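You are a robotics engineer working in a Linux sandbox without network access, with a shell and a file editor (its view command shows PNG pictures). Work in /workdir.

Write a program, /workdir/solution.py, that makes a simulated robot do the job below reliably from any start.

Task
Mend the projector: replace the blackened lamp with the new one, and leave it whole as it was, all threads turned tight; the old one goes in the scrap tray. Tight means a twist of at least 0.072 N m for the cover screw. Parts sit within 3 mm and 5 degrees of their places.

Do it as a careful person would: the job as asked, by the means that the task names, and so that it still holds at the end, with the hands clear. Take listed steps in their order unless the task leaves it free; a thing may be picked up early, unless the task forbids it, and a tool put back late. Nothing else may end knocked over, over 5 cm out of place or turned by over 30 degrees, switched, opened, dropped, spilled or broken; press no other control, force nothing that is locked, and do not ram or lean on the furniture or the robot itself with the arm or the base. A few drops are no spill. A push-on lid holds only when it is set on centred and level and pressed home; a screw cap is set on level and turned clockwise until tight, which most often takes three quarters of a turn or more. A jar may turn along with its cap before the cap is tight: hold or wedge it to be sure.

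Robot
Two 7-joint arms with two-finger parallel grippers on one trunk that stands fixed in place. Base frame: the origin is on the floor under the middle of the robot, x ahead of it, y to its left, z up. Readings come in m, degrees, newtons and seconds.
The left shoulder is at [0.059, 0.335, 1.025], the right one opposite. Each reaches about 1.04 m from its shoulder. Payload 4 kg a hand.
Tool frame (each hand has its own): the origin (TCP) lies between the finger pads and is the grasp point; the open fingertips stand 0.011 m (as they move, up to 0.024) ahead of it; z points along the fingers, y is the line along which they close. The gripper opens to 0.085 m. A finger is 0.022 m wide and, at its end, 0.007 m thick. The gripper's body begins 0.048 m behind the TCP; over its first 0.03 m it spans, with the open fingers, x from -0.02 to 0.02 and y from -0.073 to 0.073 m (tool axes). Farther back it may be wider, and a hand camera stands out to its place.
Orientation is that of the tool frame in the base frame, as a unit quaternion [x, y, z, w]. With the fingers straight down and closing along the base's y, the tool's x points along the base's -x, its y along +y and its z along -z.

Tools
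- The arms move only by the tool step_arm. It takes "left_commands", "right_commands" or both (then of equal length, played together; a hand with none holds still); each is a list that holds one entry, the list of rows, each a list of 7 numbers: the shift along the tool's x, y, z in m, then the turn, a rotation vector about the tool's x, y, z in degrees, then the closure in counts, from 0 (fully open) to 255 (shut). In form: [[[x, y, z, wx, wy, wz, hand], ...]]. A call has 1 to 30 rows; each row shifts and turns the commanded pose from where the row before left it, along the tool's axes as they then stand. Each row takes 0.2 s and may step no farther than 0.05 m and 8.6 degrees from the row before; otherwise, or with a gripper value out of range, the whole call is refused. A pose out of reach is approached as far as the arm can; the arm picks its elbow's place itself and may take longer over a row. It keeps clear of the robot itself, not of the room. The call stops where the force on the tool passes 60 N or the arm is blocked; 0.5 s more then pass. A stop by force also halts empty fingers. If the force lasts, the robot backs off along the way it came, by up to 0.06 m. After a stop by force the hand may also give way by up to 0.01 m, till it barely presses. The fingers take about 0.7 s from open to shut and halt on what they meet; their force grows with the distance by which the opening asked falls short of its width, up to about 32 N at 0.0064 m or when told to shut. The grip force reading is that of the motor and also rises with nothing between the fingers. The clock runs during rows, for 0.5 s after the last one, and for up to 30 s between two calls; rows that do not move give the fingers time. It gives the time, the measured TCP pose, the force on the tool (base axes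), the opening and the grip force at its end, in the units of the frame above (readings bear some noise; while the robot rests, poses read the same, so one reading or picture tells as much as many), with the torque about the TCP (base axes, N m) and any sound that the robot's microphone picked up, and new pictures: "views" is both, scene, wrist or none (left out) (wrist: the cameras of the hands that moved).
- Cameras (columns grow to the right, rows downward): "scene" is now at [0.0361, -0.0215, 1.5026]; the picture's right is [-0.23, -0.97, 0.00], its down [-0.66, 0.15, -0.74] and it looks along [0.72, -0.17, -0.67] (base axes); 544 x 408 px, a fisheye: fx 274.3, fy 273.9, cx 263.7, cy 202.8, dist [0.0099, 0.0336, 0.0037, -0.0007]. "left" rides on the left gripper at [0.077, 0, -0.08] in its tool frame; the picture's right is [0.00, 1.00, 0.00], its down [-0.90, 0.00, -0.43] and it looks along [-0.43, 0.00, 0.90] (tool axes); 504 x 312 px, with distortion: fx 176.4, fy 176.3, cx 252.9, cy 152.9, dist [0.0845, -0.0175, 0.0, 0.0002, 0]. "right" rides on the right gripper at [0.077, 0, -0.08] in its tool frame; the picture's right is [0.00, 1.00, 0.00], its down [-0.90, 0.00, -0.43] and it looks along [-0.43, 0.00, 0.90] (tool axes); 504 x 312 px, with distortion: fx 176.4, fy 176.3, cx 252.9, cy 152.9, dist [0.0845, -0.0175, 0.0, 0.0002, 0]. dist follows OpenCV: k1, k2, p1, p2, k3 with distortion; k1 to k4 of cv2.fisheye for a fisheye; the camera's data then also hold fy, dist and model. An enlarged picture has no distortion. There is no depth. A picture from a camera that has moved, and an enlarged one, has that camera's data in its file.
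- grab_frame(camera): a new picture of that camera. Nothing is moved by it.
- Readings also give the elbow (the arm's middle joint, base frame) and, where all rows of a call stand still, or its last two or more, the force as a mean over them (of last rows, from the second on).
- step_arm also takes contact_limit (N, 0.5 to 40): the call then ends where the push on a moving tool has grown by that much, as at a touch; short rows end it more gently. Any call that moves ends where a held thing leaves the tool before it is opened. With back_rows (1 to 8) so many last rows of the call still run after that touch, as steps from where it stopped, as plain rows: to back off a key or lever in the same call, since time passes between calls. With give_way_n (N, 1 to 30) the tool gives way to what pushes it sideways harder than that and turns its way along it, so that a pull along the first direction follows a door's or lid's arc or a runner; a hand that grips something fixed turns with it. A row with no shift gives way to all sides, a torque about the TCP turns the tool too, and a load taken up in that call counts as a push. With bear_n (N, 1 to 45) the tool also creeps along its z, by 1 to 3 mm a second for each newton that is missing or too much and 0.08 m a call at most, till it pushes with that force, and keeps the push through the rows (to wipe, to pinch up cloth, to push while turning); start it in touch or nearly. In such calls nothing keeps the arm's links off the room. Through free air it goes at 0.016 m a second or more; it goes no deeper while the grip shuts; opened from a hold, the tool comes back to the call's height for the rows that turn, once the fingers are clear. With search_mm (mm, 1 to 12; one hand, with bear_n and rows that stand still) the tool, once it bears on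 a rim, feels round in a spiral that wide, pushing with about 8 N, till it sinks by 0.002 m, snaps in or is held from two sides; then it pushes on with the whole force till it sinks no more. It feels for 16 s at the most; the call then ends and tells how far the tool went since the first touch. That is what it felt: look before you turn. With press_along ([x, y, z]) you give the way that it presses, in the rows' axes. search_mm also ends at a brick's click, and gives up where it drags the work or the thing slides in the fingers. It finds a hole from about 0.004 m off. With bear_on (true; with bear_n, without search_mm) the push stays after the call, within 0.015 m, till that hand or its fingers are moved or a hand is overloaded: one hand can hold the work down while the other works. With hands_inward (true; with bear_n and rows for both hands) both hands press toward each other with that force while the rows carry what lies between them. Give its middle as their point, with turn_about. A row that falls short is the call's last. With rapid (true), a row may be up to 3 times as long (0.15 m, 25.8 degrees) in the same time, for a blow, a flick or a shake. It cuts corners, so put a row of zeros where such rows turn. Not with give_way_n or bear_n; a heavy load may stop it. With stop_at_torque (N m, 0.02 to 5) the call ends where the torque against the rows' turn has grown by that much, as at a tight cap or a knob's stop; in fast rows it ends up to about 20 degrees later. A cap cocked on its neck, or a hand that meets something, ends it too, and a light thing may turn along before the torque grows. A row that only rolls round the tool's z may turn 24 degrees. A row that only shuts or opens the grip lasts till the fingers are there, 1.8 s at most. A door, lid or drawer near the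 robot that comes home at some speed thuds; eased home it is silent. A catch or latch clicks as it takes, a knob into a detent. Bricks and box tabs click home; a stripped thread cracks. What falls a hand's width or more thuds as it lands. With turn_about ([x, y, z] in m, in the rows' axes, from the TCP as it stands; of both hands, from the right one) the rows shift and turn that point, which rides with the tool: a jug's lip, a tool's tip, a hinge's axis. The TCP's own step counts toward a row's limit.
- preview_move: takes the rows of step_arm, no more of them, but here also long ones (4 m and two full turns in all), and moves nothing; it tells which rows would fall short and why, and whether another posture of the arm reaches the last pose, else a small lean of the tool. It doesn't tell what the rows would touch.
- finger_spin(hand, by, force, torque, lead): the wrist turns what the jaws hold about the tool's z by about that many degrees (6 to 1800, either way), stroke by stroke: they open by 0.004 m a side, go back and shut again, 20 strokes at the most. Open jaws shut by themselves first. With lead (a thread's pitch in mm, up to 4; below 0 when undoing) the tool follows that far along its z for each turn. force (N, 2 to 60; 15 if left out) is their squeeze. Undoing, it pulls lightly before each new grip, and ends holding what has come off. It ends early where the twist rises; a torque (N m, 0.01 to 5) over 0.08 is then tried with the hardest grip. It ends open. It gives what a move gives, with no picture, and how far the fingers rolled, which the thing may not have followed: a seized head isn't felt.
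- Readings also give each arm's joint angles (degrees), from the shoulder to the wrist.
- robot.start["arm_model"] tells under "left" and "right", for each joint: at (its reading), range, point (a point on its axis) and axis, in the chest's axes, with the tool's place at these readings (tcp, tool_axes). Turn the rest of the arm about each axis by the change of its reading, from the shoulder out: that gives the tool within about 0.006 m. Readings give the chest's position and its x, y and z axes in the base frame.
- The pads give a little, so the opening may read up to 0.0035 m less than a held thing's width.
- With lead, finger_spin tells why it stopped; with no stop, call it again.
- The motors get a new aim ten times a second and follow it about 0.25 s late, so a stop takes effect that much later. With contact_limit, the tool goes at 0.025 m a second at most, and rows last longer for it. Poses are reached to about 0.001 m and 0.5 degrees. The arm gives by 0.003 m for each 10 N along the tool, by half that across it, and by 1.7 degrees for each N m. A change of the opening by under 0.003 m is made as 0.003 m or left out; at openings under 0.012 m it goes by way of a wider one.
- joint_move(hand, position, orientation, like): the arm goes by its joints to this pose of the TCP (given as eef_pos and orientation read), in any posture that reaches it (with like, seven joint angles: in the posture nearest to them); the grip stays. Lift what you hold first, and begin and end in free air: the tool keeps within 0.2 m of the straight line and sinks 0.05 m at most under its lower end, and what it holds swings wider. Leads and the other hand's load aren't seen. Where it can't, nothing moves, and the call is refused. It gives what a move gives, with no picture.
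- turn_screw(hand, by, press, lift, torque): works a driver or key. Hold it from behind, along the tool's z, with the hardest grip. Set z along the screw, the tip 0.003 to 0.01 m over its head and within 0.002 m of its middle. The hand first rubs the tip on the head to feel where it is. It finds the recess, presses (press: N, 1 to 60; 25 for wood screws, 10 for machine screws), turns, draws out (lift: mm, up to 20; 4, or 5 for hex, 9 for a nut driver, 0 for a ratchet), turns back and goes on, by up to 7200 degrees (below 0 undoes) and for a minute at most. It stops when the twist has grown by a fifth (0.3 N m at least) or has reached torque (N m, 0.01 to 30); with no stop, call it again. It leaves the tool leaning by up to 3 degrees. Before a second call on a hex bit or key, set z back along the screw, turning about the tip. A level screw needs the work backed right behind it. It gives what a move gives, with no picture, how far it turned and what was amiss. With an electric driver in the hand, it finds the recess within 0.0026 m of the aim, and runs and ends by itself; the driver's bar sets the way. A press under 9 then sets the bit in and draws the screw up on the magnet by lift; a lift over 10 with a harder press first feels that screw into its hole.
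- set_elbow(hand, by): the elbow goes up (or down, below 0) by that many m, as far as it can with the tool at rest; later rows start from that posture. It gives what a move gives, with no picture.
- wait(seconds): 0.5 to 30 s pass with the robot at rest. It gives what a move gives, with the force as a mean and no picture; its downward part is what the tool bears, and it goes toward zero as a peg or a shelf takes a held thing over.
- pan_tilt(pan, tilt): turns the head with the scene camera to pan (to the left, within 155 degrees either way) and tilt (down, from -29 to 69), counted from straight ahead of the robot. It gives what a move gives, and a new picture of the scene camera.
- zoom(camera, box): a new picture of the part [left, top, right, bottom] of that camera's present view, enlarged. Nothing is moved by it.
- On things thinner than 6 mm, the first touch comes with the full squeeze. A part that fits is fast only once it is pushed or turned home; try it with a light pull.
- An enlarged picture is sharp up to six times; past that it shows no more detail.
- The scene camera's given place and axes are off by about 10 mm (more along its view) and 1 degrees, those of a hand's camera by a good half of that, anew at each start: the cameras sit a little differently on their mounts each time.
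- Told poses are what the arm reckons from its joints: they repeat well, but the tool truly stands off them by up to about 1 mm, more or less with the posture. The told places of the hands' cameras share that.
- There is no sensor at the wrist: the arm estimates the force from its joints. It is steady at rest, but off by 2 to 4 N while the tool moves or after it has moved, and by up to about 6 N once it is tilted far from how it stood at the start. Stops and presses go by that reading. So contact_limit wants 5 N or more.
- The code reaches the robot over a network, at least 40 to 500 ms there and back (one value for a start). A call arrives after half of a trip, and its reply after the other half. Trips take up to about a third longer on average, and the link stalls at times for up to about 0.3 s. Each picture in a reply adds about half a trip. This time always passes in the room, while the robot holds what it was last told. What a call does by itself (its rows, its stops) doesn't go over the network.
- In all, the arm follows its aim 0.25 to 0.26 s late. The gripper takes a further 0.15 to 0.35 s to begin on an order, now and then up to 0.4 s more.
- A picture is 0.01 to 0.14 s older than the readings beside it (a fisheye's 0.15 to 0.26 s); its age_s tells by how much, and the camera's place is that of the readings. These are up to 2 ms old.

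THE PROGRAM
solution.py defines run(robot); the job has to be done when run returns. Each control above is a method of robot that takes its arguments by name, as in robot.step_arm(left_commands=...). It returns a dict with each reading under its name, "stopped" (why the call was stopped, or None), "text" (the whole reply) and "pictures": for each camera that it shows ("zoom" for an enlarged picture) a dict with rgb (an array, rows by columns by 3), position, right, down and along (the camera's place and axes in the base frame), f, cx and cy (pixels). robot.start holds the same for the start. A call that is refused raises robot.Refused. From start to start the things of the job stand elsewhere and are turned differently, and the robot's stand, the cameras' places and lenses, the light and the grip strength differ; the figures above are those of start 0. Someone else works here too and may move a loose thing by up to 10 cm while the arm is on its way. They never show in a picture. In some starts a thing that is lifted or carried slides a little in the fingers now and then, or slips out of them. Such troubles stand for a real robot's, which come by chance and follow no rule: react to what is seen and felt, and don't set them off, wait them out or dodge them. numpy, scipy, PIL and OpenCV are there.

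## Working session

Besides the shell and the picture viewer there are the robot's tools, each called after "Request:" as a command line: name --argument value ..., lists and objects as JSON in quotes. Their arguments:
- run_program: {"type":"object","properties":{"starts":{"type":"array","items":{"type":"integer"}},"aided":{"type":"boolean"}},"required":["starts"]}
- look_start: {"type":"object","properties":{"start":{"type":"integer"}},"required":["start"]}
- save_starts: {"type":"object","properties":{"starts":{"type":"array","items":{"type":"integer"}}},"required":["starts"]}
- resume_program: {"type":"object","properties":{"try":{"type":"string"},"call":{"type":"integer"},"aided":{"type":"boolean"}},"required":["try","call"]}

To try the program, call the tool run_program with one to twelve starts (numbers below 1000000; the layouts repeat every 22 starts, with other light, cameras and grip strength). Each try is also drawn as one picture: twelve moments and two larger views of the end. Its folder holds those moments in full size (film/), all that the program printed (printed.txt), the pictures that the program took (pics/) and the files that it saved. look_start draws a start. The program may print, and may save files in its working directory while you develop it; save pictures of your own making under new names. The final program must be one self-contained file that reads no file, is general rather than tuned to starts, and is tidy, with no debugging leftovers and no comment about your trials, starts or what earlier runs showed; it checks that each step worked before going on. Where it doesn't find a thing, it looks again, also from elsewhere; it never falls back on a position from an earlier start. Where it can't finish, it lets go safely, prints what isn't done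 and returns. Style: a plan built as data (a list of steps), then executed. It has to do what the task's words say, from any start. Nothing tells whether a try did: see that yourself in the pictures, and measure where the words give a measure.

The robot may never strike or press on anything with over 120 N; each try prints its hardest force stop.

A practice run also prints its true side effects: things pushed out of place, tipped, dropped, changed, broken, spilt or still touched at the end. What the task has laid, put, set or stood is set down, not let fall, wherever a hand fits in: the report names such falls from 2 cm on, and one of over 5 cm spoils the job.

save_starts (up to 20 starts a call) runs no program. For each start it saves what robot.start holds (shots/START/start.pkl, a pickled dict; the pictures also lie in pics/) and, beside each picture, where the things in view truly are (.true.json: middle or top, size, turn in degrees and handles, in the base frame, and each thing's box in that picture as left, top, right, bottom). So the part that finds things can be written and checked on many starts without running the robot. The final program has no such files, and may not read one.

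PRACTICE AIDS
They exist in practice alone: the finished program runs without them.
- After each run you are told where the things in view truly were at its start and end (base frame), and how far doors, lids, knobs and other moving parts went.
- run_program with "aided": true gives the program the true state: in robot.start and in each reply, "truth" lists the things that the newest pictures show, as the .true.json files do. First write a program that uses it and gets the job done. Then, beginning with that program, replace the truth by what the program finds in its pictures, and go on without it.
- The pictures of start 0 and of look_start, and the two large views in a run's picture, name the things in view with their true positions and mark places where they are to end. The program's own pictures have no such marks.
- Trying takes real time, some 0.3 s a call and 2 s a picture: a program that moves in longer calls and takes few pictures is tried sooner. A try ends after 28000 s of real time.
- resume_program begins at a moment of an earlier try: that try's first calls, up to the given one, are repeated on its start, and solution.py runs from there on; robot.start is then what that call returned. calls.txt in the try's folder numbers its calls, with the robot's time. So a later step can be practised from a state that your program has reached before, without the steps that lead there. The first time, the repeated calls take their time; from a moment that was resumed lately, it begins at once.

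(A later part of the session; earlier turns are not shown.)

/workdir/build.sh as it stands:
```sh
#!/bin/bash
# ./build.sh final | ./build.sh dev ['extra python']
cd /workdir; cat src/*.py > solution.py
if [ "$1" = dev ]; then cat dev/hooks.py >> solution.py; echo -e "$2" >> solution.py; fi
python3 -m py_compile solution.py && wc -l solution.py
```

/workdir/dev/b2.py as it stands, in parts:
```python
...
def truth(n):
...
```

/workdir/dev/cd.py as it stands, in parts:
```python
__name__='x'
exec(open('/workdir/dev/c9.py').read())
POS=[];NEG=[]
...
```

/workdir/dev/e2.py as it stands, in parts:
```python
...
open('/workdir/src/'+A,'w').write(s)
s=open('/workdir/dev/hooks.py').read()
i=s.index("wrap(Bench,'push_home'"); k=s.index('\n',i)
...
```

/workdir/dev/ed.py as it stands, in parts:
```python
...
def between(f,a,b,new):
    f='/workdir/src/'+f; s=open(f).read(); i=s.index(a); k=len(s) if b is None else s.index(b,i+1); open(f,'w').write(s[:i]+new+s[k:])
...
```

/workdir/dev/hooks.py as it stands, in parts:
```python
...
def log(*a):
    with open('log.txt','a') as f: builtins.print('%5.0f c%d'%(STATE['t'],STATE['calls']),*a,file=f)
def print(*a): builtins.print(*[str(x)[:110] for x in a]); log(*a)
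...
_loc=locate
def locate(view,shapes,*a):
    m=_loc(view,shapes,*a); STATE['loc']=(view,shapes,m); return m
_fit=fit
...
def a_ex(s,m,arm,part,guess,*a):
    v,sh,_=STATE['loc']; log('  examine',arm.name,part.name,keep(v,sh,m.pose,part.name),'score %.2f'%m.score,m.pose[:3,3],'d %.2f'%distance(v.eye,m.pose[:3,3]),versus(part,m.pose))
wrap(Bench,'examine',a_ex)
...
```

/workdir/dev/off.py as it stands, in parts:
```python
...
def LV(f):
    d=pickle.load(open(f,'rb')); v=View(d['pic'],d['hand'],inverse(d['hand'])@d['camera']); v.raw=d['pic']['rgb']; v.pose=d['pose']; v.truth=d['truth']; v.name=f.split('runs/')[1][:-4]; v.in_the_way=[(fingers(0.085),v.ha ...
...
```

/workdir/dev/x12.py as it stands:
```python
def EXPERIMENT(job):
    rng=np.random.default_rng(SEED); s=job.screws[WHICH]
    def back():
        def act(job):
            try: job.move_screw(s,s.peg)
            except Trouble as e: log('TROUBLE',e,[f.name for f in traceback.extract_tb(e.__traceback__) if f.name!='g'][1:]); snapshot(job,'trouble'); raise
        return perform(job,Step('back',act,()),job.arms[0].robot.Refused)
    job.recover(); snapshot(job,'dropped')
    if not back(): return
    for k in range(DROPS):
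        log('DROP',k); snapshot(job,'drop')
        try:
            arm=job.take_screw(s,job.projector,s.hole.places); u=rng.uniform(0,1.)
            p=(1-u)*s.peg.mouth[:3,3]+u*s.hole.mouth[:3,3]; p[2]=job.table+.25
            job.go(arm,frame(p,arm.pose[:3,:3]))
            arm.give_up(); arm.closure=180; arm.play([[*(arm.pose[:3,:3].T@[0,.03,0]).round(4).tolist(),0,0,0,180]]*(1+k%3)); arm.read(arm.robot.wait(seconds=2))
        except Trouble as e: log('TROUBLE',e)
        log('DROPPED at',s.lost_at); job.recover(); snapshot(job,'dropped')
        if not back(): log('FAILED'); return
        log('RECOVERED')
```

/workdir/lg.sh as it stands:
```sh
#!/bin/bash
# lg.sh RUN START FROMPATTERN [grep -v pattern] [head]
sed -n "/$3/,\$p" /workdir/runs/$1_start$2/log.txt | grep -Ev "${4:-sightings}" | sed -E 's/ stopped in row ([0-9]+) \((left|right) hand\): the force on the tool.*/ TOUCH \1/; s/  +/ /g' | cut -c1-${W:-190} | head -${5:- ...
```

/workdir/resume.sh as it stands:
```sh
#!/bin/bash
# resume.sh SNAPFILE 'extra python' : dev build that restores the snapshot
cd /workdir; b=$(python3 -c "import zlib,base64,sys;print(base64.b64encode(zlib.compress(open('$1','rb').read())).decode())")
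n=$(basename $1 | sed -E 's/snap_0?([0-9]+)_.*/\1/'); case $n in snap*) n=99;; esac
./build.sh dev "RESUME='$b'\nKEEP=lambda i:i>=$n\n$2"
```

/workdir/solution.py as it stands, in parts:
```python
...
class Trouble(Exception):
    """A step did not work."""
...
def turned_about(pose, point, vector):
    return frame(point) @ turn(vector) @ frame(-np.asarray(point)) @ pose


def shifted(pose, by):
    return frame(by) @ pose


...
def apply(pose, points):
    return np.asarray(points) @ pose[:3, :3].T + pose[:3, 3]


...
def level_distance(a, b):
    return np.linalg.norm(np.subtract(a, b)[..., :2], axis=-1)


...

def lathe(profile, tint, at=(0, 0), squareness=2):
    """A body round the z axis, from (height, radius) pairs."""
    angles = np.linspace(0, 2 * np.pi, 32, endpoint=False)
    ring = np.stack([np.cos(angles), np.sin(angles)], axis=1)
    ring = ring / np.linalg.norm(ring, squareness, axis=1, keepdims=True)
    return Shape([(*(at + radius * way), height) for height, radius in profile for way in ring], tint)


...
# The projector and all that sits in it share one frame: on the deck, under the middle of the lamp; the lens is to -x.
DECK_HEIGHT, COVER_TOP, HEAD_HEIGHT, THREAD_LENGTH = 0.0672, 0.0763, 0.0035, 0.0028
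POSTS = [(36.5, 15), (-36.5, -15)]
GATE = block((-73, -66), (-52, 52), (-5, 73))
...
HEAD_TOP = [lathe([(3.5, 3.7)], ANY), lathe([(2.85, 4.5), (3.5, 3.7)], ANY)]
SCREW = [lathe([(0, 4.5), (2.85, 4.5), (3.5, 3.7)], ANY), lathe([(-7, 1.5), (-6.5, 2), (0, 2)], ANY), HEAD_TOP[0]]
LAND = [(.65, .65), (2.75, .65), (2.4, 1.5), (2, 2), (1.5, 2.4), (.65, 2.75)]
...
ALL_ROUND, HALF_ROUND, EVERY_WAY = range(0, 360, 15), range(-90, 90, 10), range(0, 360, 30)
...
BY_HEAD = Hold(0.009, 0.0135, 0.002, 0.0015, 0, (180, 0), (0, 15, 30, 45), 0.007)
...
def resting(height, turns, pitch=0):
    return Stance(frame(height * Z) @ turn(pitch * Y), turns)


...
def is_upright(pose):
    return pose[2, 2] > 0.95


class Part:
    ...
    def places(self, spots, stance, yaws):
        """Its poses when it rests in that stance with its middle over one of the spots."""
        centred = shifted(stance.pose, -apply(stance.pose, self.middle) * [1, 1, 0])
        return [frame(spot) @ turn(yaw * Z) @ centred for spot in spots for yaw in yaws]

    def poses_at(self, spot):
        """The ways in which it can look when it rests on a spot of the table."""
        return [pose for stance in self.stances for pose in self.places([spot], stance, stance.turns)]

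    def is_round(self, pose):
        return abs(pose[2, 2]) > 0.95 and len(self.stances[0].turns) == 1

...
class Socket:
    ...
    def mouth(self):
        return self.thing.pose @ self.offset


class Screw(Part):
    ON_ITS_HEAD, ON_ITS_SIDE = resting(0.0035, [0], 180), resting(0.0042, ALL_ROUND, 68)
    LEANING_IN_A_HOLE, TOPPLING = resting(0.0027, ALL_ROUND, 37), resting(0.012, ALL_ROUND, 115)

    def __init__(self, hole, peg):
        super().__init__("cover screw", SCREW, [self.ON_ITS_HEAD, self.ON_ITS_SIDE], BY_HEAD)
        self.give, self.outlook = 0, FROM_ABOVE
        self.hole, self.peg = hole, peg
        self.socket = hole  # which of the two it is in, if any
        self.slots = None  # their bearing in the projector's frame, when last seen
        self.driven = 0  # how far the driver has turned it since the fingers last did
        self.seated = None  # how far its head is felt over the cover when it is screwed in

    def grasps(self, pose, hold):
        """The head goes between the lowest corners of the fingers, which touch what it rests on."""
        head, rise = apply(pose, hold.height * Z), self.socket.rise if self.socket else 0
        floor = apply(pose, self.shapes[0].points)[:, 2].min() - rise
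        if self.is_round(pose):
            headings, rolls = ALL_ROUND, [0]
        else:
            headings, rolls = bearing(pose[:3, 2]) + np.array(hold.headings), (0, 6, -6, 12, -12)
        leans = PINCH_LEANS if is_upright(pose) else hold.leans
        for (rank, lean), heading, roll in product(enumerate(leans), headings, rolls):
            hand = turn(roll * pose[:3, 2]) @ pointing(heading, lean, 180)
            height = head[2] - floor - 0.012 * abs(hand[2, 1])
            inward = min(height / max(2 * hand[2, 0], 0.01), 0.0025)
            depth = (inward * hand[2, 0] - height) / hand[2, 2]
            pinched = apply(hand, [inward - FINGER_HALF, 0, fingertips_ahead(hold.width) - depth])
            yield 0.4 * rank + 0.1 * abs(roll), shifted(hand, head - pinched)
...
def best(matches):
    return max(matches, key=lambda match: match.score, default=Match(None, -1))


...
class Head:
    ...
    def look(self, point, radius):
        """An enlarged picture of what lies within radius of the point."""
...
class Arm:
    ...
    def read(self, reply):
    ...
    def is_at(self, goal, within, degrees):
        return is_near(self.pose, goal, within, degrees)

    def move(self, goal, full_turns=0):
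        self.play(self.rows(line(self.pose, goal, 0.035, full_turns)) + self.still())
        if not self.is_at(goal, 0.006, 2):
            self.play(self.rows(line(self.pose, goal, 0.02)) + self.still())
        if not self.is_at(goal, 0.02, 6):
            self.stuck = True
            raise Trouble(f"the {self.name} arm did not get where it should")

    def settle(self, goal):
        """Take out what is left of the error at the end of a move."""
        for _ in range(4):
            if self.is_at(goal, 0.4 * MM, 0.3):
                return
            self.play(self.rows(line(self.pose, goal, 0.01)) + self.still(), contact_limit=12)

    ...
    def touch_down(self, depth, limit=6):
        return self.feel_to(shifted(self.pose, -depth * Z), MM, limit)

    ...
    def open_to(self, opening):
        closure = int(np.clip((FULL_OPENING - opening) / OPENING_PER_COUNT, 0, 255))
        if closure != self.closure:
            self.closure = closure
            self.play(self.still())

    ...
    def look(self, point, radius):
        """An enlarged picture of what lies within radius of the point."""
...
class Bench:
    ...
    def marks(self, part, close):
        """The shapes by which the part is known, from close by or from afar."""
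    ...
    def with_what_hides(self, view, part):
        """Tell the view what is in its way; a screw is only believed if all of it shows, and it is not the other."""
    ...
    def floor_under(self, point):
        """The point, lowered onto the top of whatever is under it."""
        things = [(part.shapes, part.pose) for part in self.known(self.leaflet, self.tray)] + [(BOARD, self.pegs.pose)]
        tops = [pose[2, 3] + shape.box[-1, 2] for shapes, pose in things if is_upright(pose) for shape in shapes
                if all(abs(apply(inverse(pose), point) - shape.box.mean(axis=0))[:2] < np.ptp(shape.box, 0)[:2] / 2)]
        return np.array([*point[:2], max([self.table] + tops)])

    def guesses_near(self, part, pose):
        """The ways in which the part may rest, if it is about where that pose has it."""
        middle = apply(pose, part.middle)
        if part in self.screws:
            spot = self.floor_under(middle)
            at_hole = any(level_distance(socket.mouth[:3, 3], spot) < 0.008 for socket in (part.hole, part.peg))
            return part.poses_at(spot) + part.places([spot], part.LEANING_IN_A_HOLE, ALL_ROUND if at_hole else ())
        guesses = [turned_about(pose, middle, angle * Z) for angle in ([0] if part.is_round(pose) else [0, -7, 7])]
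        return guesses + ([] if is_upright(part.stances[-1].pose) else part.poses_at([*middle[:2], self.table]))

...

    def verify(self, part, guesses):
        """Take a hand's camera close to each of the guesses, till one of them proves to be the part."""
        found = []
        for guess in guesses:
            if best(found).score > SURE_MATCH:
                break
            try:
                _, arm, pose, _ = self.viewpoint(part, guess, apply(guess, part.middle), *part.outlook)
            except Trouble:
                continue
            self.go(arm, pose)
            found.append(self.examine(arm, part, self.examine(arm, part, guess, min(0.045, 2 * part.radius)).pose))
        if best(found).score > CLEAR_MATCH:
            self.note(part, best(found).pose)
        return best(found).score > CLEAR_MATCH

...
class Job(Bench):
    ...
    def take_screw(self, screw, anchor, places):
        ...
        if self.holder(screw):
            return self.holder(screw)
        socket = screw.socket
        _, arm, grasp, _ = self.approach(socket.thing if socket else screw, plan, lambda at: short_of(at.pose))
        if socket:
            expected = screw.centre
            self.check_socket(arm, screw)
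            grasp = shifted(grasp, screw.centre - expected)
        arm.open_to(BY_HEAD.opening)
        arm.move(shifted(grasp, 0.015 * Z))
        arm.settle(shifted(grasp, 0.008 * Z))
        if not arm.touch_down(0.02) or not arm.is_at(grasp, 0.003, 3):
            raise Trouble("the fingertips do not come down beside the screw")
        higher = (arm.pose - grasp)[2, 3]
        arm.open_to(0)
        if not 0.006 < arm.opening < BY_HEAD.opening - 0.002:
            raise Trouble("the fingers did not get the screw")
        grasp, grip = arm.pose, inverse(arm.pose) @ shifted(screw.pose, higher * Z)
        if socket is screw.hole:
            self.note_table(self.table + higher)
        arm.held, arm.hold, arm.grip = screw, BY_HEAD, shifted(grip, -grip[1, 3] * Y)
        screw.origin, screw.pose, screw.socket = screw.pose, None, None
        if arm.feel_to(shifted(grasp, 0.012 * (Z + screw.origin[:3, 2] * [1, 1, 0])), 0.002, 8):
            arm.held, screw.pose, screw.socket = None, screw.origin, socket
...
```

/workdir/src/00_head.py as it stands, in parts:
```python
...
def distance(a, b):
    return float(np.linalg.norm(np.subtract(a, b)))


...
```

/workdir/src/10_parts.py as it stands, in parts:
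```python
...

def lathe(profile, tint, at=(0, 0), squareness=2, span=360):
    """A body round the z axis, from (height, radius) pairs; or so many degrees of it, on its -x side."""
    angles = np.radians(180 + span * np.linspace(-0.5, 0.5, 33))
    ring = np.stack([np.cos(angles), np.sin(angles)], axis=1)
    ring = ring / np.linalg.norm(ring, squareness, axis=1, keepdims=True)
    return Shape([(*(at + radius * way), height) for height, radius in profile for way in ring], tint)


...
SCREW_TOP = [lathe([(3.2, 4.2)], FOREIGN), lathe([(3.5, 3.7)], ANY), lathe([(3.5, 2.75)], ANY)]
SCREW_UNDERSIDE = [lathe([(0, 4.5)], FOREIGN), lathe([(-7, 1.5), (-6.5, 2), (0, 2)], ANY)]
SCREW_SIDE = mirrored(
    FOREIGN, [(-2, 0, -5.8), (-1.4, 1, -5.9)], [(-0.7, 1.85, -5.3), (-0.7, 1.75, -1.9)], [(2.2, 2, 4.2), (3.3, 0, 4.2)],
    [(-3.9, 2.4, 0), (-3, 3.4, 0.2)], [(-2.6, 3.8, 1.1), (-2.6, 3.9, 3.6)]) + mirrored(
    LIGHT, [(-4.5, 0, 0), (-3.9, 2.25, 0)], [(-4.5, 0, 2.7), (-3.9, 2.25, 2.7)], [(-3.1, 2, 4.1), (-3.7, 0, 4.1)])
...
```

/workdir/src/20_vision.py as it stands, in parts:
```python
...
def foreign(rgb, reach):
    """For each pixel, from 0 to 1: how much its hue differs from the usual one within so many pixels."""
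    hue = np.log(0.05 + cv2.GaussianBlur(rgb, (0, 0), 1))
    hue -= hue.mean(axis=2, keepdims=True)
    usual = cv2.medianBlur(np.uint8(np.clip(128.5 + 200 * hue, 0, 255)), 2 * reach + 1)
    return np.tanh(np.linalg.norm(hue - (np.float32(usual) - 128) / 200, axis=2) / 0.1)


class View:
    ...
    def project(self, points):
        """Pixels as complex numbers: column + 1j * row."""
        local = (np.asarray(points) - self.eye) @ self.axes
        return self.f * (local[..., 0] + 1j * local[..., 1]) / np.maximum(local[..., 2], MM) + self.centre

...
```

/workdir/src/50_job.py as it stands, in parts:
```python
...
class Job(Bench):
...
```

```bash
cd /workdir; cat > /tmp/e.py <<'EOF'
import sys; sys.path.insert(0,'/workdir/dev'); from ed import *
sub(P,'''def lathe(profile, tint, at=(0, 0), squareness=2, span=360):
    """A body round the z axis, from (height, radius) pairs; or so many degrees of it, on its -x side."""
    angles = np.radians(180 + span * np.linspace(-0.5, 0.5, 33))
''','''def lathe(profile, tint, at=(0, 0), squareness=2):
    """A body round the z axis, from (height, radius) pairs."""
    angles = np.linspace(0, 2 * np.pi, 32, endpoint=False)
''')
sub(P,'''    ON_ITS_HEAD, ON_ITS_SIDE = resting(0.0035, [0], 180), resting(0.0042, ALL_ROUND, 68)
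    LEANING_IN_A_HOLE, TOPPLING = resting(0.0027, ALL_ROUND, 37), resting(0.012, ALL_ROUND, 115)
''','''    ON_ITS_TIP, ON_ITS_HEAD = resting(SHANK_LENGTH, [0]), resting(HEAD_HEIGHT, [0], 180)
    ON_ITS_SIDE, TOPPLING = resting(0.0042, ALL_ROUND, 68), resting(0.012, ALL_ROUND, 115)
    LEANING_IN_A_HOLE = resting(0.0027, ALL_ROUND, 37)
''')
sub(P,'''DECK_HEIGHT, COVER_TOP, HEAD_HEIGHT, THREAD_LENGTH = 0.0672, 0.0763, 0.0035, 0.0028
''','''DECK_HEIGHT, COVER_TOP = 0.0672, 0.0763
''')
sub(P,'''SCREW = [lathe([(0, 4.5), (2.85''','''HEAD_HEIGHT, SHANK_LENGTH, THREAD_LENGTH = 0.0035, 0.007, 0.0028
SCREW = [lathe([(0, 4.5), (2.85''')
between(B,'    def guesses_near(self, part, pose):','    def verify(self','''    def appearances(self, part, pose):
        """Pairs of shapes and poses: the ways in which the part may look, if it is about where that pose has it."""
        middle = apply(pose, part.middle)
        if part in self.screws:
            spot = self.floor_under(middle)
            looks = [(SCREW_SIDE, part.ON_ITS_SIDE), (SCREW_UNDERSIDE, part.ON_ITS_HEAD), (SCREW_TOP, part.ON_ITS_TIP)]
            if any(level_distance(socket.mouth[:3, 3], spot) < 0.006 for socket in (part.hole, part.peg)):
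                looks[-1] = SCREW_TOP, part.LEANING_IN_A_HOLE
            return [(shapes, part.places([spot], stance, stance.turns)) for shapes, stance in looks]
        poses = [turned_about(pose, middle, angle * Z) for angle in ([0] if part.is_round(pose) else [0, -7, 7])]
        poses += [] if is_upright(part.stances[-1].pose) else part.poses_at([*middle[:2], self.table])
        return [(self.marks(part, True), poses)]

    def examine(self, arm, part, guess, doubt=0.02):
        """Match the part in an enlarged picture of where it is thought to be."""
        middle, radius = apply(guess, part.middle), part.radius
        if part is self.projector:
            middle, radius = apply(guess, 0.04 * Z), 0.06
        view = self.with_what_hides(arm.look(middle, radius + 0.6 * doubt), part)
        return best(locate(view, shapes, poses, doubt, part.slack) for shapes, poses in self.appearances(part, guess))

''')
sub(J,'''        arm.open_to(BY_HEAD.opening)
        arm.move(shifted(grasp, 0.015 * Z))
        arm.settle(shifted(grasp, 0.008 * Z))
        if not arm.touch_down(0.02) or not arm.is_at(grasp, 0.003, 3):
            raise Trouble("the fingertips do not come down beside the screw")
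        higher = (arm.pose - grasp)[2, 3]
        arm.open_to(0)
''','''        on_its_tip = not socket and is_upright(screw.pose)
        floor = shifted(grasp, -SHANK_LENGTH * on_its_tip * Z)
        arm.open_to(BY_HEAD.opening)
        arm.move(shifted(grasp, 0.015 * Z))
        arm.settle(shifted(grasp, 0.008 * Z))
        if not arm.touch_down(0.025) or not arm.is_at(floor, 0.003, 3):
            raise Trouble("the fingertips do not come down beside the screw")
        higher = (arm.pose - floor)[2, 3]
        if on_its_tip:
            arm.settle(shifted(grasp, higher * Z))
        arm.open_to(0)
''')
EOF
python3 /tmp/e.py
python3 - <<'EOF'
s=open('/workdir/dev/hooks.py').read()
s=s.replace("m=_loc(view,shapes,*a); STATE['loc']=(view,shapes,m); return m","m=_loc(view,shapes,*a); STATE['loc']=(view,shapes,m); STATE['locs']=(STATE.get('locs',[])+[STATE['loc']])[-4:]; return m")
s=s.replace("v,sh,_=STATE['loc']; log('  examine'","v,sh,_=[l for l in STATE['locs'] if l[2] is m][0]; log('  examine'")
open('/workdir/dev/hooks.py','w').write(s)
EOF
./resume.sh runs/053_start19/snap_trouble_c335.pkl 'SEED=1;WHICH=1;DROPS=4;ATTEMPTS=2'; cat dev/x12.py >> solution.py; python3 -m py_compile solution.py
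```

```text
2213 solution.py
```

Request:
resume_program --try "053_start19" --call 335 --aided true

```text
start 19: the program ran to its end; ended at 874 s after 100 calls; force stops 0; side effects: pj board is still touched; picture: runs/060_start19/film.png
truly, at the start (base frame, m): projector middle [0.599, 0.03, 0.81], turned -111.0 degrees; lamp middle [0.824, -0.186, 0.768], turned 0.0 degrees; lamp cover middle [0.577, -0.026, 0.843], turned -111.0 degrees; scrap tray top [0.712, 0.265, 0.744], turned -92.0 degrees
truly, at the end (base frame, m): projector middle [0.598, 0.03, 0.81], turned -112.0 degrees; lamp middle [0.824, -0.186, 0.768], turned 0.0 degrees; lamp cover middle [0.576, -0.025, 0.843], turned -112.0 degrees; cover screw middle [0.752, -0.306, 0.759], turned -17.0 degrees; scrap tray top [0.712, 0.265, 0.744], turned -92.0 degrees; projector board middle [0.667, -0.255, 0.75], turned -90.0 degrees; stubby screwdriver middle [0.671, -0.194, 0.764], turned -91.0 degrees; scrap tray middle [0.712, 0.265, 0.752], turned -92.0 degrees
The projector is mended.
Could not back: the fingers did not get the screw.
```

```bash
cd /workdir; W=230 ./lg.sh 060 19 '.' 'sightings' 80; ls runs/060_start19 | head -80
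```

```text
 695 c336 The projector is mended.
 708 c347 specks v001 12 [np.float64(0.39), np.float64(0.27), np.float64(0.24), np.float64(0.2), np.float64(0.19)] true [[np.float64(0.39)]]
 708 c347 specks v002 12 [np.float64(0.36), np.float64(0.28), np.float64(0.24), np.float64(0.21), np.float64(0.17)] true [[np.float64(0.36)]]
 708 c347 specks v003 12 [np.float64(0.31), np.float64(0.26), np.float64(0.24), np.float64(0.24), np.float64(0.18)] true []
 708 c347 specks v004 12 [np.float64(0.31), np.float64(0.18), np.float64(0.18), np.float64(0.18), np.float64(0.18)] true []
 718 c351 examine right cover screw v005 score 0.92 [ 0.7112 -0.3483 0.752 ] d 0.15 tilt 68 axis 177 true [([-0.2, 0.6, -0.7], 69.0, 68)]
 718 c352 examine right cover screw v006 score 0.92 [ 0.7111 -0.3483 0.752 ] d 0.15 tilt 68 axis 178 true [([-0.3, 0.6, -0.7], 69.0, 68)]
 718 c352 plan cover screw cost 7.3 right [ 0.7004 -0.3444 0.7745] tilt 46 posture [ 0.425 50.946 28.306 -156.724]
 731 c356 ELBOW [31.1, 53.0, 43.5, 118.6, 30.3, -33.7, -41.3] [6.2, 45.3, 6.5, 117.7, -8.4, -28.1, 12.7] None
 731 c357 examine right cover screw v007 score 0.76 [ 0.711 -0.3486 0.752 ] d 0.17 tilt 68 axis -179 true [([-0.3, 0.4, -0.7], 69.0, 68)]
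 743 c359 JOINT_MOVE [-22.2, 18.8, -17.0, 84.2, 5.9, 77.8, 149.2]
 762 c368 right 26 {'contact_limit': 6} [0.6999, -0.345, 0.7746] F [-1.9, 0.5, 2.5] T -0.04 w 0.014 g 0.0 j [6, 51, 8, 112, 0, -28, 6] TOUCH 12
 766 c370 pinched w 0.0087 g 38.8 right [ 0.6885 -0.3452 0.7861] tilt 45 posture [ 0.411 48.609 28.139 -160.15 ]
 766 c370 plan pair of pegs cost 2.5 right [ 0.739 -0.3368 0.7785] tilt 23 posture [ 0.607 57.352 43.518 104.179]
 772 c372 JOINT_MOVE [0.1, 18.7, 2.1, 101.1, -0.6, 16.3, 16.0]
 772 c372 TROUBLE the cover screw slipped out of the fingers ['move_screw', 'insert_screw', 'ap', 'approach', 'go', 'make_way', 'rest', 'turn_joints', 'joint_move', 'read']
 779 c381 specks v008 12 [np.float64(0.28), np.float64(0.27), np.float64(0.27), np.float64(0.26), np.float64(0.26)] true []
 779 c381 specks v009 12 [np.float64(0.27), np.float64(0.24), np.float64(0.24), np.float64(0.22), np.float64(0.22)] true []
 779 c381 specks v010 12 [np.float64(0.34), np.float64(0.25), np.float64(0.24), np.float64(0.23), np.float64(0.22)] true [[np.float64(0.34)]]
 779 c381 specks v011 12 [np.float64(0.35), np.float64(0.34), np.float64(0.26), np.float64(0.25), np.float64(0.25)] true [[np.float64(0.35)]]
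 790 c385 examine right cover screw v012 score 0.60 [ 0.6067 -0.4594 0.744 ] d 0.15 tilt 68 axis 17 true [([-0.9, 0.1, -0.7], -22.0, 67)]
 790 c386 examine right cover screw v013 score 0.62 [ 0.6066 -0.4596 0.744 ] d 0.15 tilt 68 axis 15 true [([-1.0, -0.1, -0.7], -22.0, 67)]
 798 c390 examine right cover screw v014 score 0.61 [ 0.7506 -0.3499 0.7548] d 0.15 tilt 0 axis 0 true [([144.6, 110.1, 9.0], -22.0, 67)]
 798 c391 examine right cover screw v015 score 0.73 [ 0.7516 -0.3491 0.7625] d 0.14 tilt 37 axis -150 true [([146.5, 111.4, 17.1], -22.0, 67)]
 806 c395 examine right cover screw v016 score 0.36 [ 0.6539 -0.3867 0.744 ] d 0.15 tilt 68 axis 168 true [([49.4, 72.9, -0.7], -22.0, 67)]
 806 c396 examine right cover screw v017 score 0.30 [ 0.6548 -0.3864 0.752 ] d 0.15 tilt 68 axis 163 true [([50.3, 73.1, 7.3], -22.0, 67)]
 814 c400 examine right cover screw v018 score 0.40 [ 0.6692 -0.2244 0.752 ] d 0.15 tilt 68 axis 83 true [([63.0, 234.0, 7.3], -22.0, 67)]
 814 c401 examine right cover screw v019 score 0.66 [ 0.6711 -0.2013 0.752 ] d 0.16 tilt 68 axis 180 true [([66.7, 258.7, 7.3], -22.0, 67)]
 817 c403 examine right cover screw v020 score 0.39 [ 0.6911 -0.2365 0.752 ] d 0.15 tilt 68 axis 180 true [([86.8, 223.5, 7.3], -22.0, 67)]
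 817 c404 examine right cover screw v021 score 0.46 [ 0.6914 -0.2367 0.752 ] d 0.15 tilt 68 axis 168 true [([86.9, 223.0, 7.3], -22.0, 67)]
 827 c408 examine right cover screw v022 score 0.18 [ 0.5757 -0.5932 0.744 ] d 0.16 tilt 68 axis -72 true [([-30.8, -131.6, -0.7], -22.0, 67)]
 827 c409 examine right cover screw v023 score 0.30 [ 0.5648 -0.6105 0.7468] d 0.16 tilt 0 axis 0 true [([-41.2, -150.5, 1.0], -22.0, 67)]
 836 c413 examine right cover screw v024 score 0.34 [ 0.6223 -0.3876 0.744 ] d 0.15 tilt 68 axis 90 true [([16.4, 70.8, -0.7], -22.0, 67)]
 836 c414 examine right cover screw v025 score 0.28 [ 0.6009 -0.3875 0.752 ] d 0.15 tilt 68 axis 168 true [([-3.5, 72.2, 7.3], -22.0, 67)]
 844 c418 examine right cover screw v026 score 0.36 [ 0.7922 -0.3873 0.752 ] d 0.15 tilt 68 axis 10 true [([184.6, 72.4, 7.3], -22.0, 67)]
 844 c419 examine right cover screw v027 score 0.42 [ 0.7934 -0.3872 0.752 ] d 0.15 tilt 68 axis -103 true [([187.8, 74.3, 7.3], -22.0, 67)]
 844 c419 plan cover screw cost 5.1 right [ 0.7533 -0.3481 0.7858] tilt 15 posture [ 0.63 58.236 47.272 42.089]
 854 c423 examine right cover screw v028 score 0.75 [ 0.75 -0.3502 0.7625] d 0.15 tilt 37 axis 13 true [([143.0, 109.6, 17.1], -22.0, 67)]
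 854 c423 plan cover screw cost 4.8 right [ 0.7537 -0.3493 0.7858] tilt 15 posture [ 0.62 56.968 43.068 19.74 ]
 856 c425 examine right cover screw v029 score 0.79 [ 0.7499 -0.3496 0.7625] d 0.15 tilt 37 axis -2 true [([142.8, 110.4, 17.1], -22.0, 67)]
 856 c425 plan cover screw cost 4.8 right [ 0.7536 -0.3497 0.7858] tilt 15 posture [ 0.618 56.624 41.907 -1.108]
 859 c427 examine right cover screw v030 score 0.71 [ 0.7502 -0.3497 0.7625] d 0.15 tilt 37 axis -1 true [([143.1, 110.3, 17.1], -22.0, 67)]
 872 c434 right 26 {'contact_limit': 6} [0.7541, -0.35, 0.7851] F [-0.7, 0.0, 4.0] T 0.09 w 0.014 g 0.4 j [0, 56, 4, 67, -5, 41, 4] TOUCH 14
 874 c435 TROUBLE the fingers did not get the screw ['move_screw', 'take_screw']
 874 c435 Could not back: the fingers did not get the screw.
 874 c435 END real 138
calls.txt
film
film.png
log.txt
pics
printed.txt
snap_dropped_c340.pkl
snap_trouble_c372.pkl
snap_trouble_c435.pkl
solution.py
v001_specks.jpg
v001_specks.pkl
v002_specks.jpg
v002_specks.pkl
v003_specks.jpg
v003_specks.pkl
v004_specks.jpg
v004_specks.pkl
v005_coverscrew.jpg
v005_coverscrew.pkl
v006_coverscrew.jpg
v006_coverscrew.pkl
v007_coverscrew.jpg
v007_coverscrew.pkl
v008_specks.jpg
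v008_specks.pkl
v009_specks.jpg
v009_specks.pkl
v010_specks.jpg
v010_specks.pkl
v011_specks.jpg
v011_specks.pkl
v012_coverscrew.jpg
v012_coverscrew.pkl
v013_coverscrew.jpg
v013_coverscrew.pkl
v014_coverscrew.jpg
v014_coverscrew.pkl
v015_coverscrew.jpg
v015_coverscrew.pkl
v016_coverscrew.jpg
v016_coverscrew.pkl
v017_coverscrew.jpg
v017_coverscrew.pkl
v018_coverscrew.jpg
v018_coverscrew.pkl
v019_coverscrew.jpg
v019_coverscrew.pkl
v020_coverscrew.jpg
v020_coverscrew.pkl
v021_coverscrew.jpg
v021_coverscrew.pkl
v022_coverscrew.jpg
v022_coverscrew.pkl
v023_coverscrew.jpg
v023_coverscrew.pkl
v024_coverscrew.jpg
v024_coverscrew.pkl
v025_coverscrew.jpg
v025_coverscrew.pkl
v026_coverscrew.jpg
v026_coverscrew.pkl
v027_coverscrew.jpg
v027_coverscrew.pkl
v028_coverscrew.jpg
v028_coverscrew.pkl
v029_coverscrew.jpg
v029_coverscrew.pkl
v030_coverscrew.jpg
v030_coverscrew.pkl
```

```bash
cd /workdir/runs/060_start19; python3 ../../mont.py 3 v005_coverscrew.jpg v012_coverscrew.jpg v013_coverscrew.jpg v015_coverscrew.jpg v019_coverscrew.jpg v029_coverscrew.jpg; cat ../../mont.py
```

```text
import sys
from PIL import Image, ImageDraw
fs=sys.argv[2:]; n=int(sys.argv[1])
ims=[Image.open(f).convert('RGB') for f in fs]
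w=max(i.width for i in ims); h=max(i.height for i in ims)
M=Image.new('RGB',(w*n,h*((len(ims)+n-1)//n)))
for i,im in enumerate(ims):
    M.paste(im,((i%n)*w,(i//n)*h)); ImageDraw.Draw(M).text(((i%n)*w+3,(i//n)*h+3),fs[i].split('/')[-1],fill=(255,255,0))
M.save('/workdir/pics/m.png')
```

View /workdir/pics/m.png

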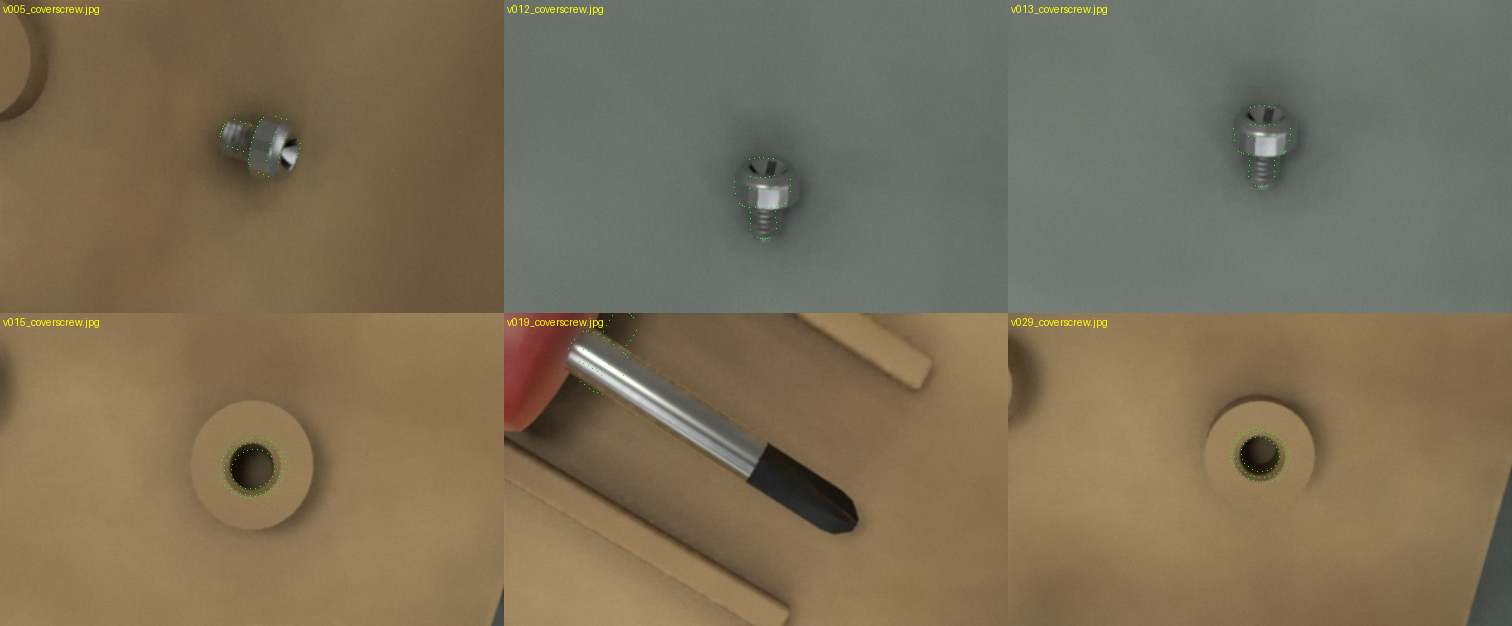

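```bash
cd /workdir; grep -h "cover screw\|screw" runs/05[34]_start*/log.txt | grep -E "TROUBLE" | cut -c1-200 | sort | uniq -c | sort -rn | head -20; grep -n -B6 -A4 "TROUBLE" runs/053_start1/log.txt | cut -c1-220 | head -40; grep -l "37)" runs/0[45]*/log.txt | head
```

```text
      1  1407 c789 TROUBLE the cover screw slipped out of the fingers ['fit_screw', 'move_screw', 'play', 'read']
      1  1006 c537 TROUBLE the screw is not in its hole ['park_screw', 'move_screw', 'check_socket']
      1   856 c479 TROUBLE the screw is not in its hole ['park_screw', 'move_screw', 'check_socket']
      1   801 c441 TROUBLE the cover screw slipped out of the fingers ['park_screw', 'move_screw', 'move', 'play', 'read']
      1   755 c414 TROUBLE the screw is not in its hole ['park_screw', 'move_screw', 'check_socket']
      1   697 c335 TROUBLE the cover screw slipped out of the fingers ['park_screw', 'move_screw', 'ap', 'approach', 'go', 'travel', 'move', 'play', 'read']
      1   666 c386 TROUBLE the screw is not in its hole ['park_screw', 'move_screw', 'check_socket']
      1   599 c333 TROUBLE the screw is not in its hole ['park_screw', 'move_screw', 'take_screw', 'check_socket']
      1   588 c321 TROUBLE the screw is not in its hole ['park_screw', 'move_screw', 'check_socket']
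117-  592 c327   spin 1 1 7 height 3.9 hold True seated 4.1
118-  592 c327 STEP 8 stand the second screw in its peg real 736
119-  592 c327   plan projector cost 2.1 left [0.5306 0.411  0.9101] tilt 30 posture [  0.419  24.6    38.822 100.08 ]
120-  599 c331     ELBOW [53.4, 28.3, 59.2, 113.8, 1.4, 33.7, -58.4] [29.2, 20.5, 23.6, 113.1, 30.8, 38.4, -87.0] None
121-  599 c332   examine left projector v052 score 0.98 [0.5626 0.3876 0.8075] d 0.24 err [-0.2 -1.3  0.3] yaw -63.2/-63.0 tilt 0.0/0
122-  599 c333   head v053 score 0.32 off [ 0.8 -0.7  0. ] true [([-2.6, 2.3, 0.1], -1.0, 37)]
123:  599 c333 TROUBLE the screw is not in its hole ['park_screw', 'move_screw', 'take_screw', 'check_socket']
124-  603 c335 STEP 8 stand the second screw in its peg real 744
125-  603 c335 Traceback (most recent call last):
126-  File "solution.py", line 2024, in run
127-    _run(Proxy(robot))
runs/049_start20/log.txt
runs/050_start16/log.txt
runs/050_start4/log.txt
runs/050_start7/log.txt
runs/053_start1/log.txt
runs/053_start12/log.txt
runs/053_start20/log.txt
runs/056_start19/log.txt
```

```bash
cd /workdir; python3 - <<'EOF'
import glob,json,pickle,numpy as np
from PIL import Image
ims=[]
for s in range(22):
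    f=glob.glob(f'/workdir/shots/{s}/pics/*scene.png')
    if f: ims.append(Image.open(f[0]).convert('RGB').resize((272,204)))
M=Image.new('RGB',(272*6,204*4))
for i,im in enumerate(ims): M.paste(im,((i%6)*272,(i//6)*204))
M.save('/workdir/pics/m.png'); print(len(ims))
EOF
```

```text
22
```

View /workdir/pics/m.png

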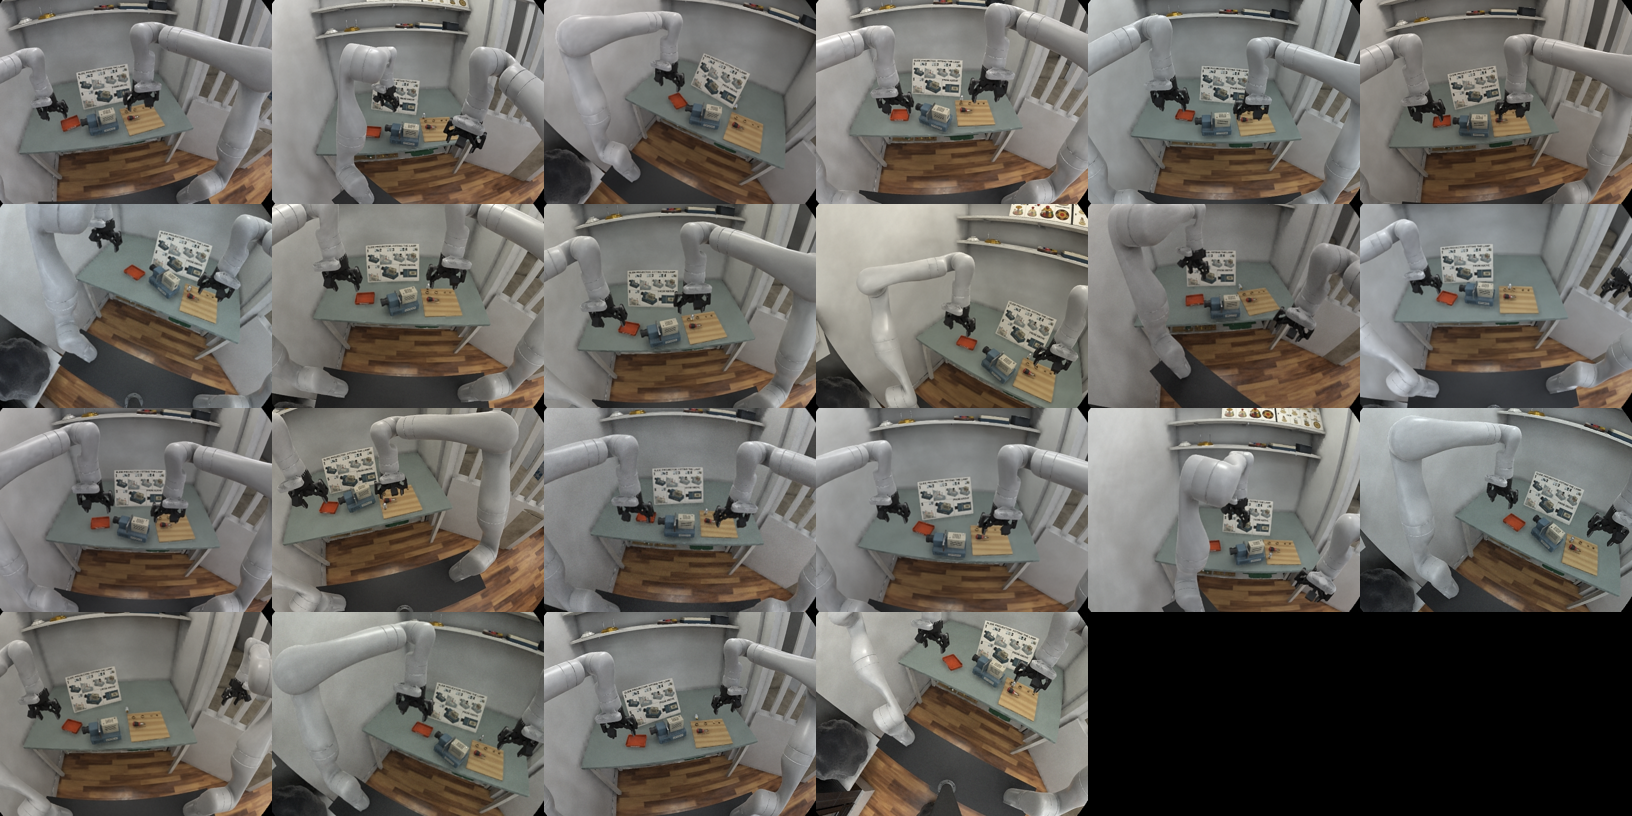

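```bash
cd /workdir; cat dev/off.py; cat dev/tour.py | head -40; cat > dev/c10.py <<'EOF'
exec(open('/workdir/dev/tour.py').read())
s=Job(Fake).screws[0]; ims=[]
fs=sorted(glob.glob('/workdir/runs/059_start19/v*close.pkl'))+glob.glob('/workdir/runs/060_start19/v01[23]*.pkl')+glob.glob('/workdir/runs/060_start19/v00[57]*.pkl')
for f in fs:
    v=LV(f); t=[t for t in v.truth['cover screw'] if distance(t['centre'],(.751,-.306,.759))>.01][0]
    print(v.name,t['tilt'],t['centre'])
    p=v.project(t['centre']); c,r=int(p.real),int(p.imag); F=foreign(v.rgb,75)
    a=np.pad(np.uint8(np.clip(v.rgb*110,0,255)),((70,70),(70,70),(0,0)))[r:r+140,c:c+140]; b=np.pad(np.uint8(F*255),70)[r:r+140,c:c+140]
    ims.append(np.hstack([a,np.dstack([b]*3)]))
from PIL import Image
M=np.zeros((140*4,280*4,3),np.uint8)
for i,im in enumerate(ims[:16]): M[i//4*140:i//4*140+140,i%4*280:i%4*280+280]=im
Image.fromarray(M).resize((1680,840),Image.LANCZOS).save('/workdir/pics/m.png')
EOF
python3 dev/c10.py
```

```text
import sys,glob,pickle,time
for f in sorted(glob.glob('/workdir/src/[0123]*.py')): exec(compile(open(f).read(),f,'exec'))
from PIL import Image
np.set_printoptions(precision=4,suppress=True,linewidth=160)
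def LV(f):
    d=pickle.load(open(f,'rb')); v=View(d['pic'],d['hand'],inverse(d['hand'])@d['camera']); v.raw=d['pic']['rgb']; v.pose=d['pose']; v.truth=d['truth']; v.name=f.split('runs/')[1][:-4]; v.in_the_way=[(fingers(0.085),v.hand)]; return v
def draw(v,shapes,pose,k=1):
    im=cv2.resize(v.raw,None,fx=k,fy=k,interpolation=cv2.INTER_CUBIC)
    for t,_,px,n in outline(v,shapes,pose,5):
        for u in px:
            if abs(u)<3000: cv2.circle(im,(int(round((u.real+.5)*k-.5)),int(round((u.imag+.5)*k-.5))),0 if k==1 else 1,(0,255,0),-1)
    return im
def crop(v,im,pose,mid,r,k):
    c=(v.project(apply(pose,mid))+.5)*k; r=int(r); im=cv2.copyMakeBorder(im,r,r,r,r,cv2.BORDER_CONSTANT); return im[int(c.imag):int(c.imag)+2*r,int(c.real):int(c.real)+2*r]
def mont(ims,n,name='m'):
    h=max(i.shape[0] for i in ims); w=max(i.shape[1] for i in ims); M=np.zeros((h*((len(ims)+n-1)//n),w*n,3),np.uint8)
    for i,im in enumerate(ims): M[h*(i//n):h*(i//n)+im.shape[0],w*(i%n):w*(i%n)+im.shape[1]]=im
    Image.fromarray(M).save(f'/workdir/pics/{name}.png')
def true_lamp(v,name='lamp'):
    t=v.truth.get(name)
    if not t: return None
    t=t[0]
    if t['tilt']<10: return frame(np.array(t['centre'])-.0285*Z)
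def tune(make,g,views,poses,slack,steps=(.6,.3,.15)):
    g=np.array(g,float)
    def sc(g,poses):
        t=0
        for v,P in zip(views,poses):
            for tint,_,px,n in outline(v,make(g),P,2):
                ok=v.shows(px,2); s=agreement(pick_up_pixels(v.slope(tint,1.2),px),n,tint)[ok]; t+=np.sqrt(np.maximum(s,0)).mean()*ok.sum()**.5 if ok.any() else 0
        return t
    for st in steps:
        poses=[fit([v],make(g),P,slack).pose for v,P in zip(views,poses)]; b=sc(g,poses)
        for _ in range(3):
          for i in range(len(g)):
            for d in(st,-st):
                h=g.copy(); h[i]+=d; s=sc(h,poses)
                if s>b: b,g=s,h; break
    return g,poses
exec(open('/workdir/dev/off.py').read())
exec(compile(open('/workdir/src/40_bench.py').read(),'b','exec')); exec(compile(open('/workdir/src/50_job.py').read(),'j','exec'))
class Fake:
    start=pickle.load(open('/workdir/shots/0/start.pkl','rb'))
def load_tour(f):
    T=pickle.load(open(f,'rb'))
    for t in T:
        vs=[]
        for d in t['views']:
            v=View(d['pic'],d['hand'],inverse(d['hand'])@d['camera']); v.raw=d['pic']['rgb']; v.in_the_way=[(fingers(0.085),v.hand)]; vs.append(v)
        t['views']=vs
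    truth={}
    for t in T: truth.update(t['truth'])
    return T,truth
def true_proj(truth):
    c=truth['lamp cover'][0]; return frame([*c['centre'][:2],.8072])@turn(c['yaw']*Z)
def load_snap(f):
    import io
    job=Job(Fake); PARTS=['projector','leaflet','tray','driver','new_lamp','old_lamp','shield','cover','pegs']
    class U(pickle.Unpickler):
        def persistent_load(s,n): return Fake if n=='robot' else job.arms[int(n[3])] if n.startswith('arm') else globals()[n] if n.startswith('BY_') else eval('job.'+n,dict(job=job))
    d=U(open(f,'rb')).load(); vars(job).update(d['job']); job.head.mount=d['head']
    for s,v in zip(job.screws,d['screws']): vars(s).update({k:x for k,x in v.items() if k!='hole'})
    for a,v in zip(job.arms,d['arms']): vars(a).update(v)
    for n,v in d['parts'].items(): vars(getattr(job,n)).update(v)
    return job
059_start19/v005_close 0 [0.624, -0.31, 0.753]
059_start19/v006_close 0 [0.624, -0.31, 0.753]
059_start19/v007_close 0 [0.624, -0.31, 0.753]
059_start19/v012_close 68 [0.54, -0.443, 0.744]
059_start19/v013_close 68 [0.54, -0.443, 0.744]
059_start19/v014_close 68 [0.54, -0.443, 0.744]
059_start19/v019_close 68 [0.655, -0.462, 0.744]
059_start19/v020_close 68 [0.655, -0.462, 0.744]
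059_start19/v021_close 68 [0.655, -0.462, 0.744]
059_start19/v026_close 68 [0.512, -0.37, 0.744]
059_start19/v027_close 68 [0.512, -0.37, 0.744]
059_start19/v028_close 68 [0.512, -0.37, 0.744]
060_start19/v012_coverscrew 67 [0.606, -0.46, 0.744]
060_start19/v013_coverscrew 67 [0.606, -0.46, 0.744]
060_start19/v007_coverscrew 68 [0.713, -0.349, 0.752]
060_start19/v005_coverscrew 68 [0.713, -0.349, 0.752]
```

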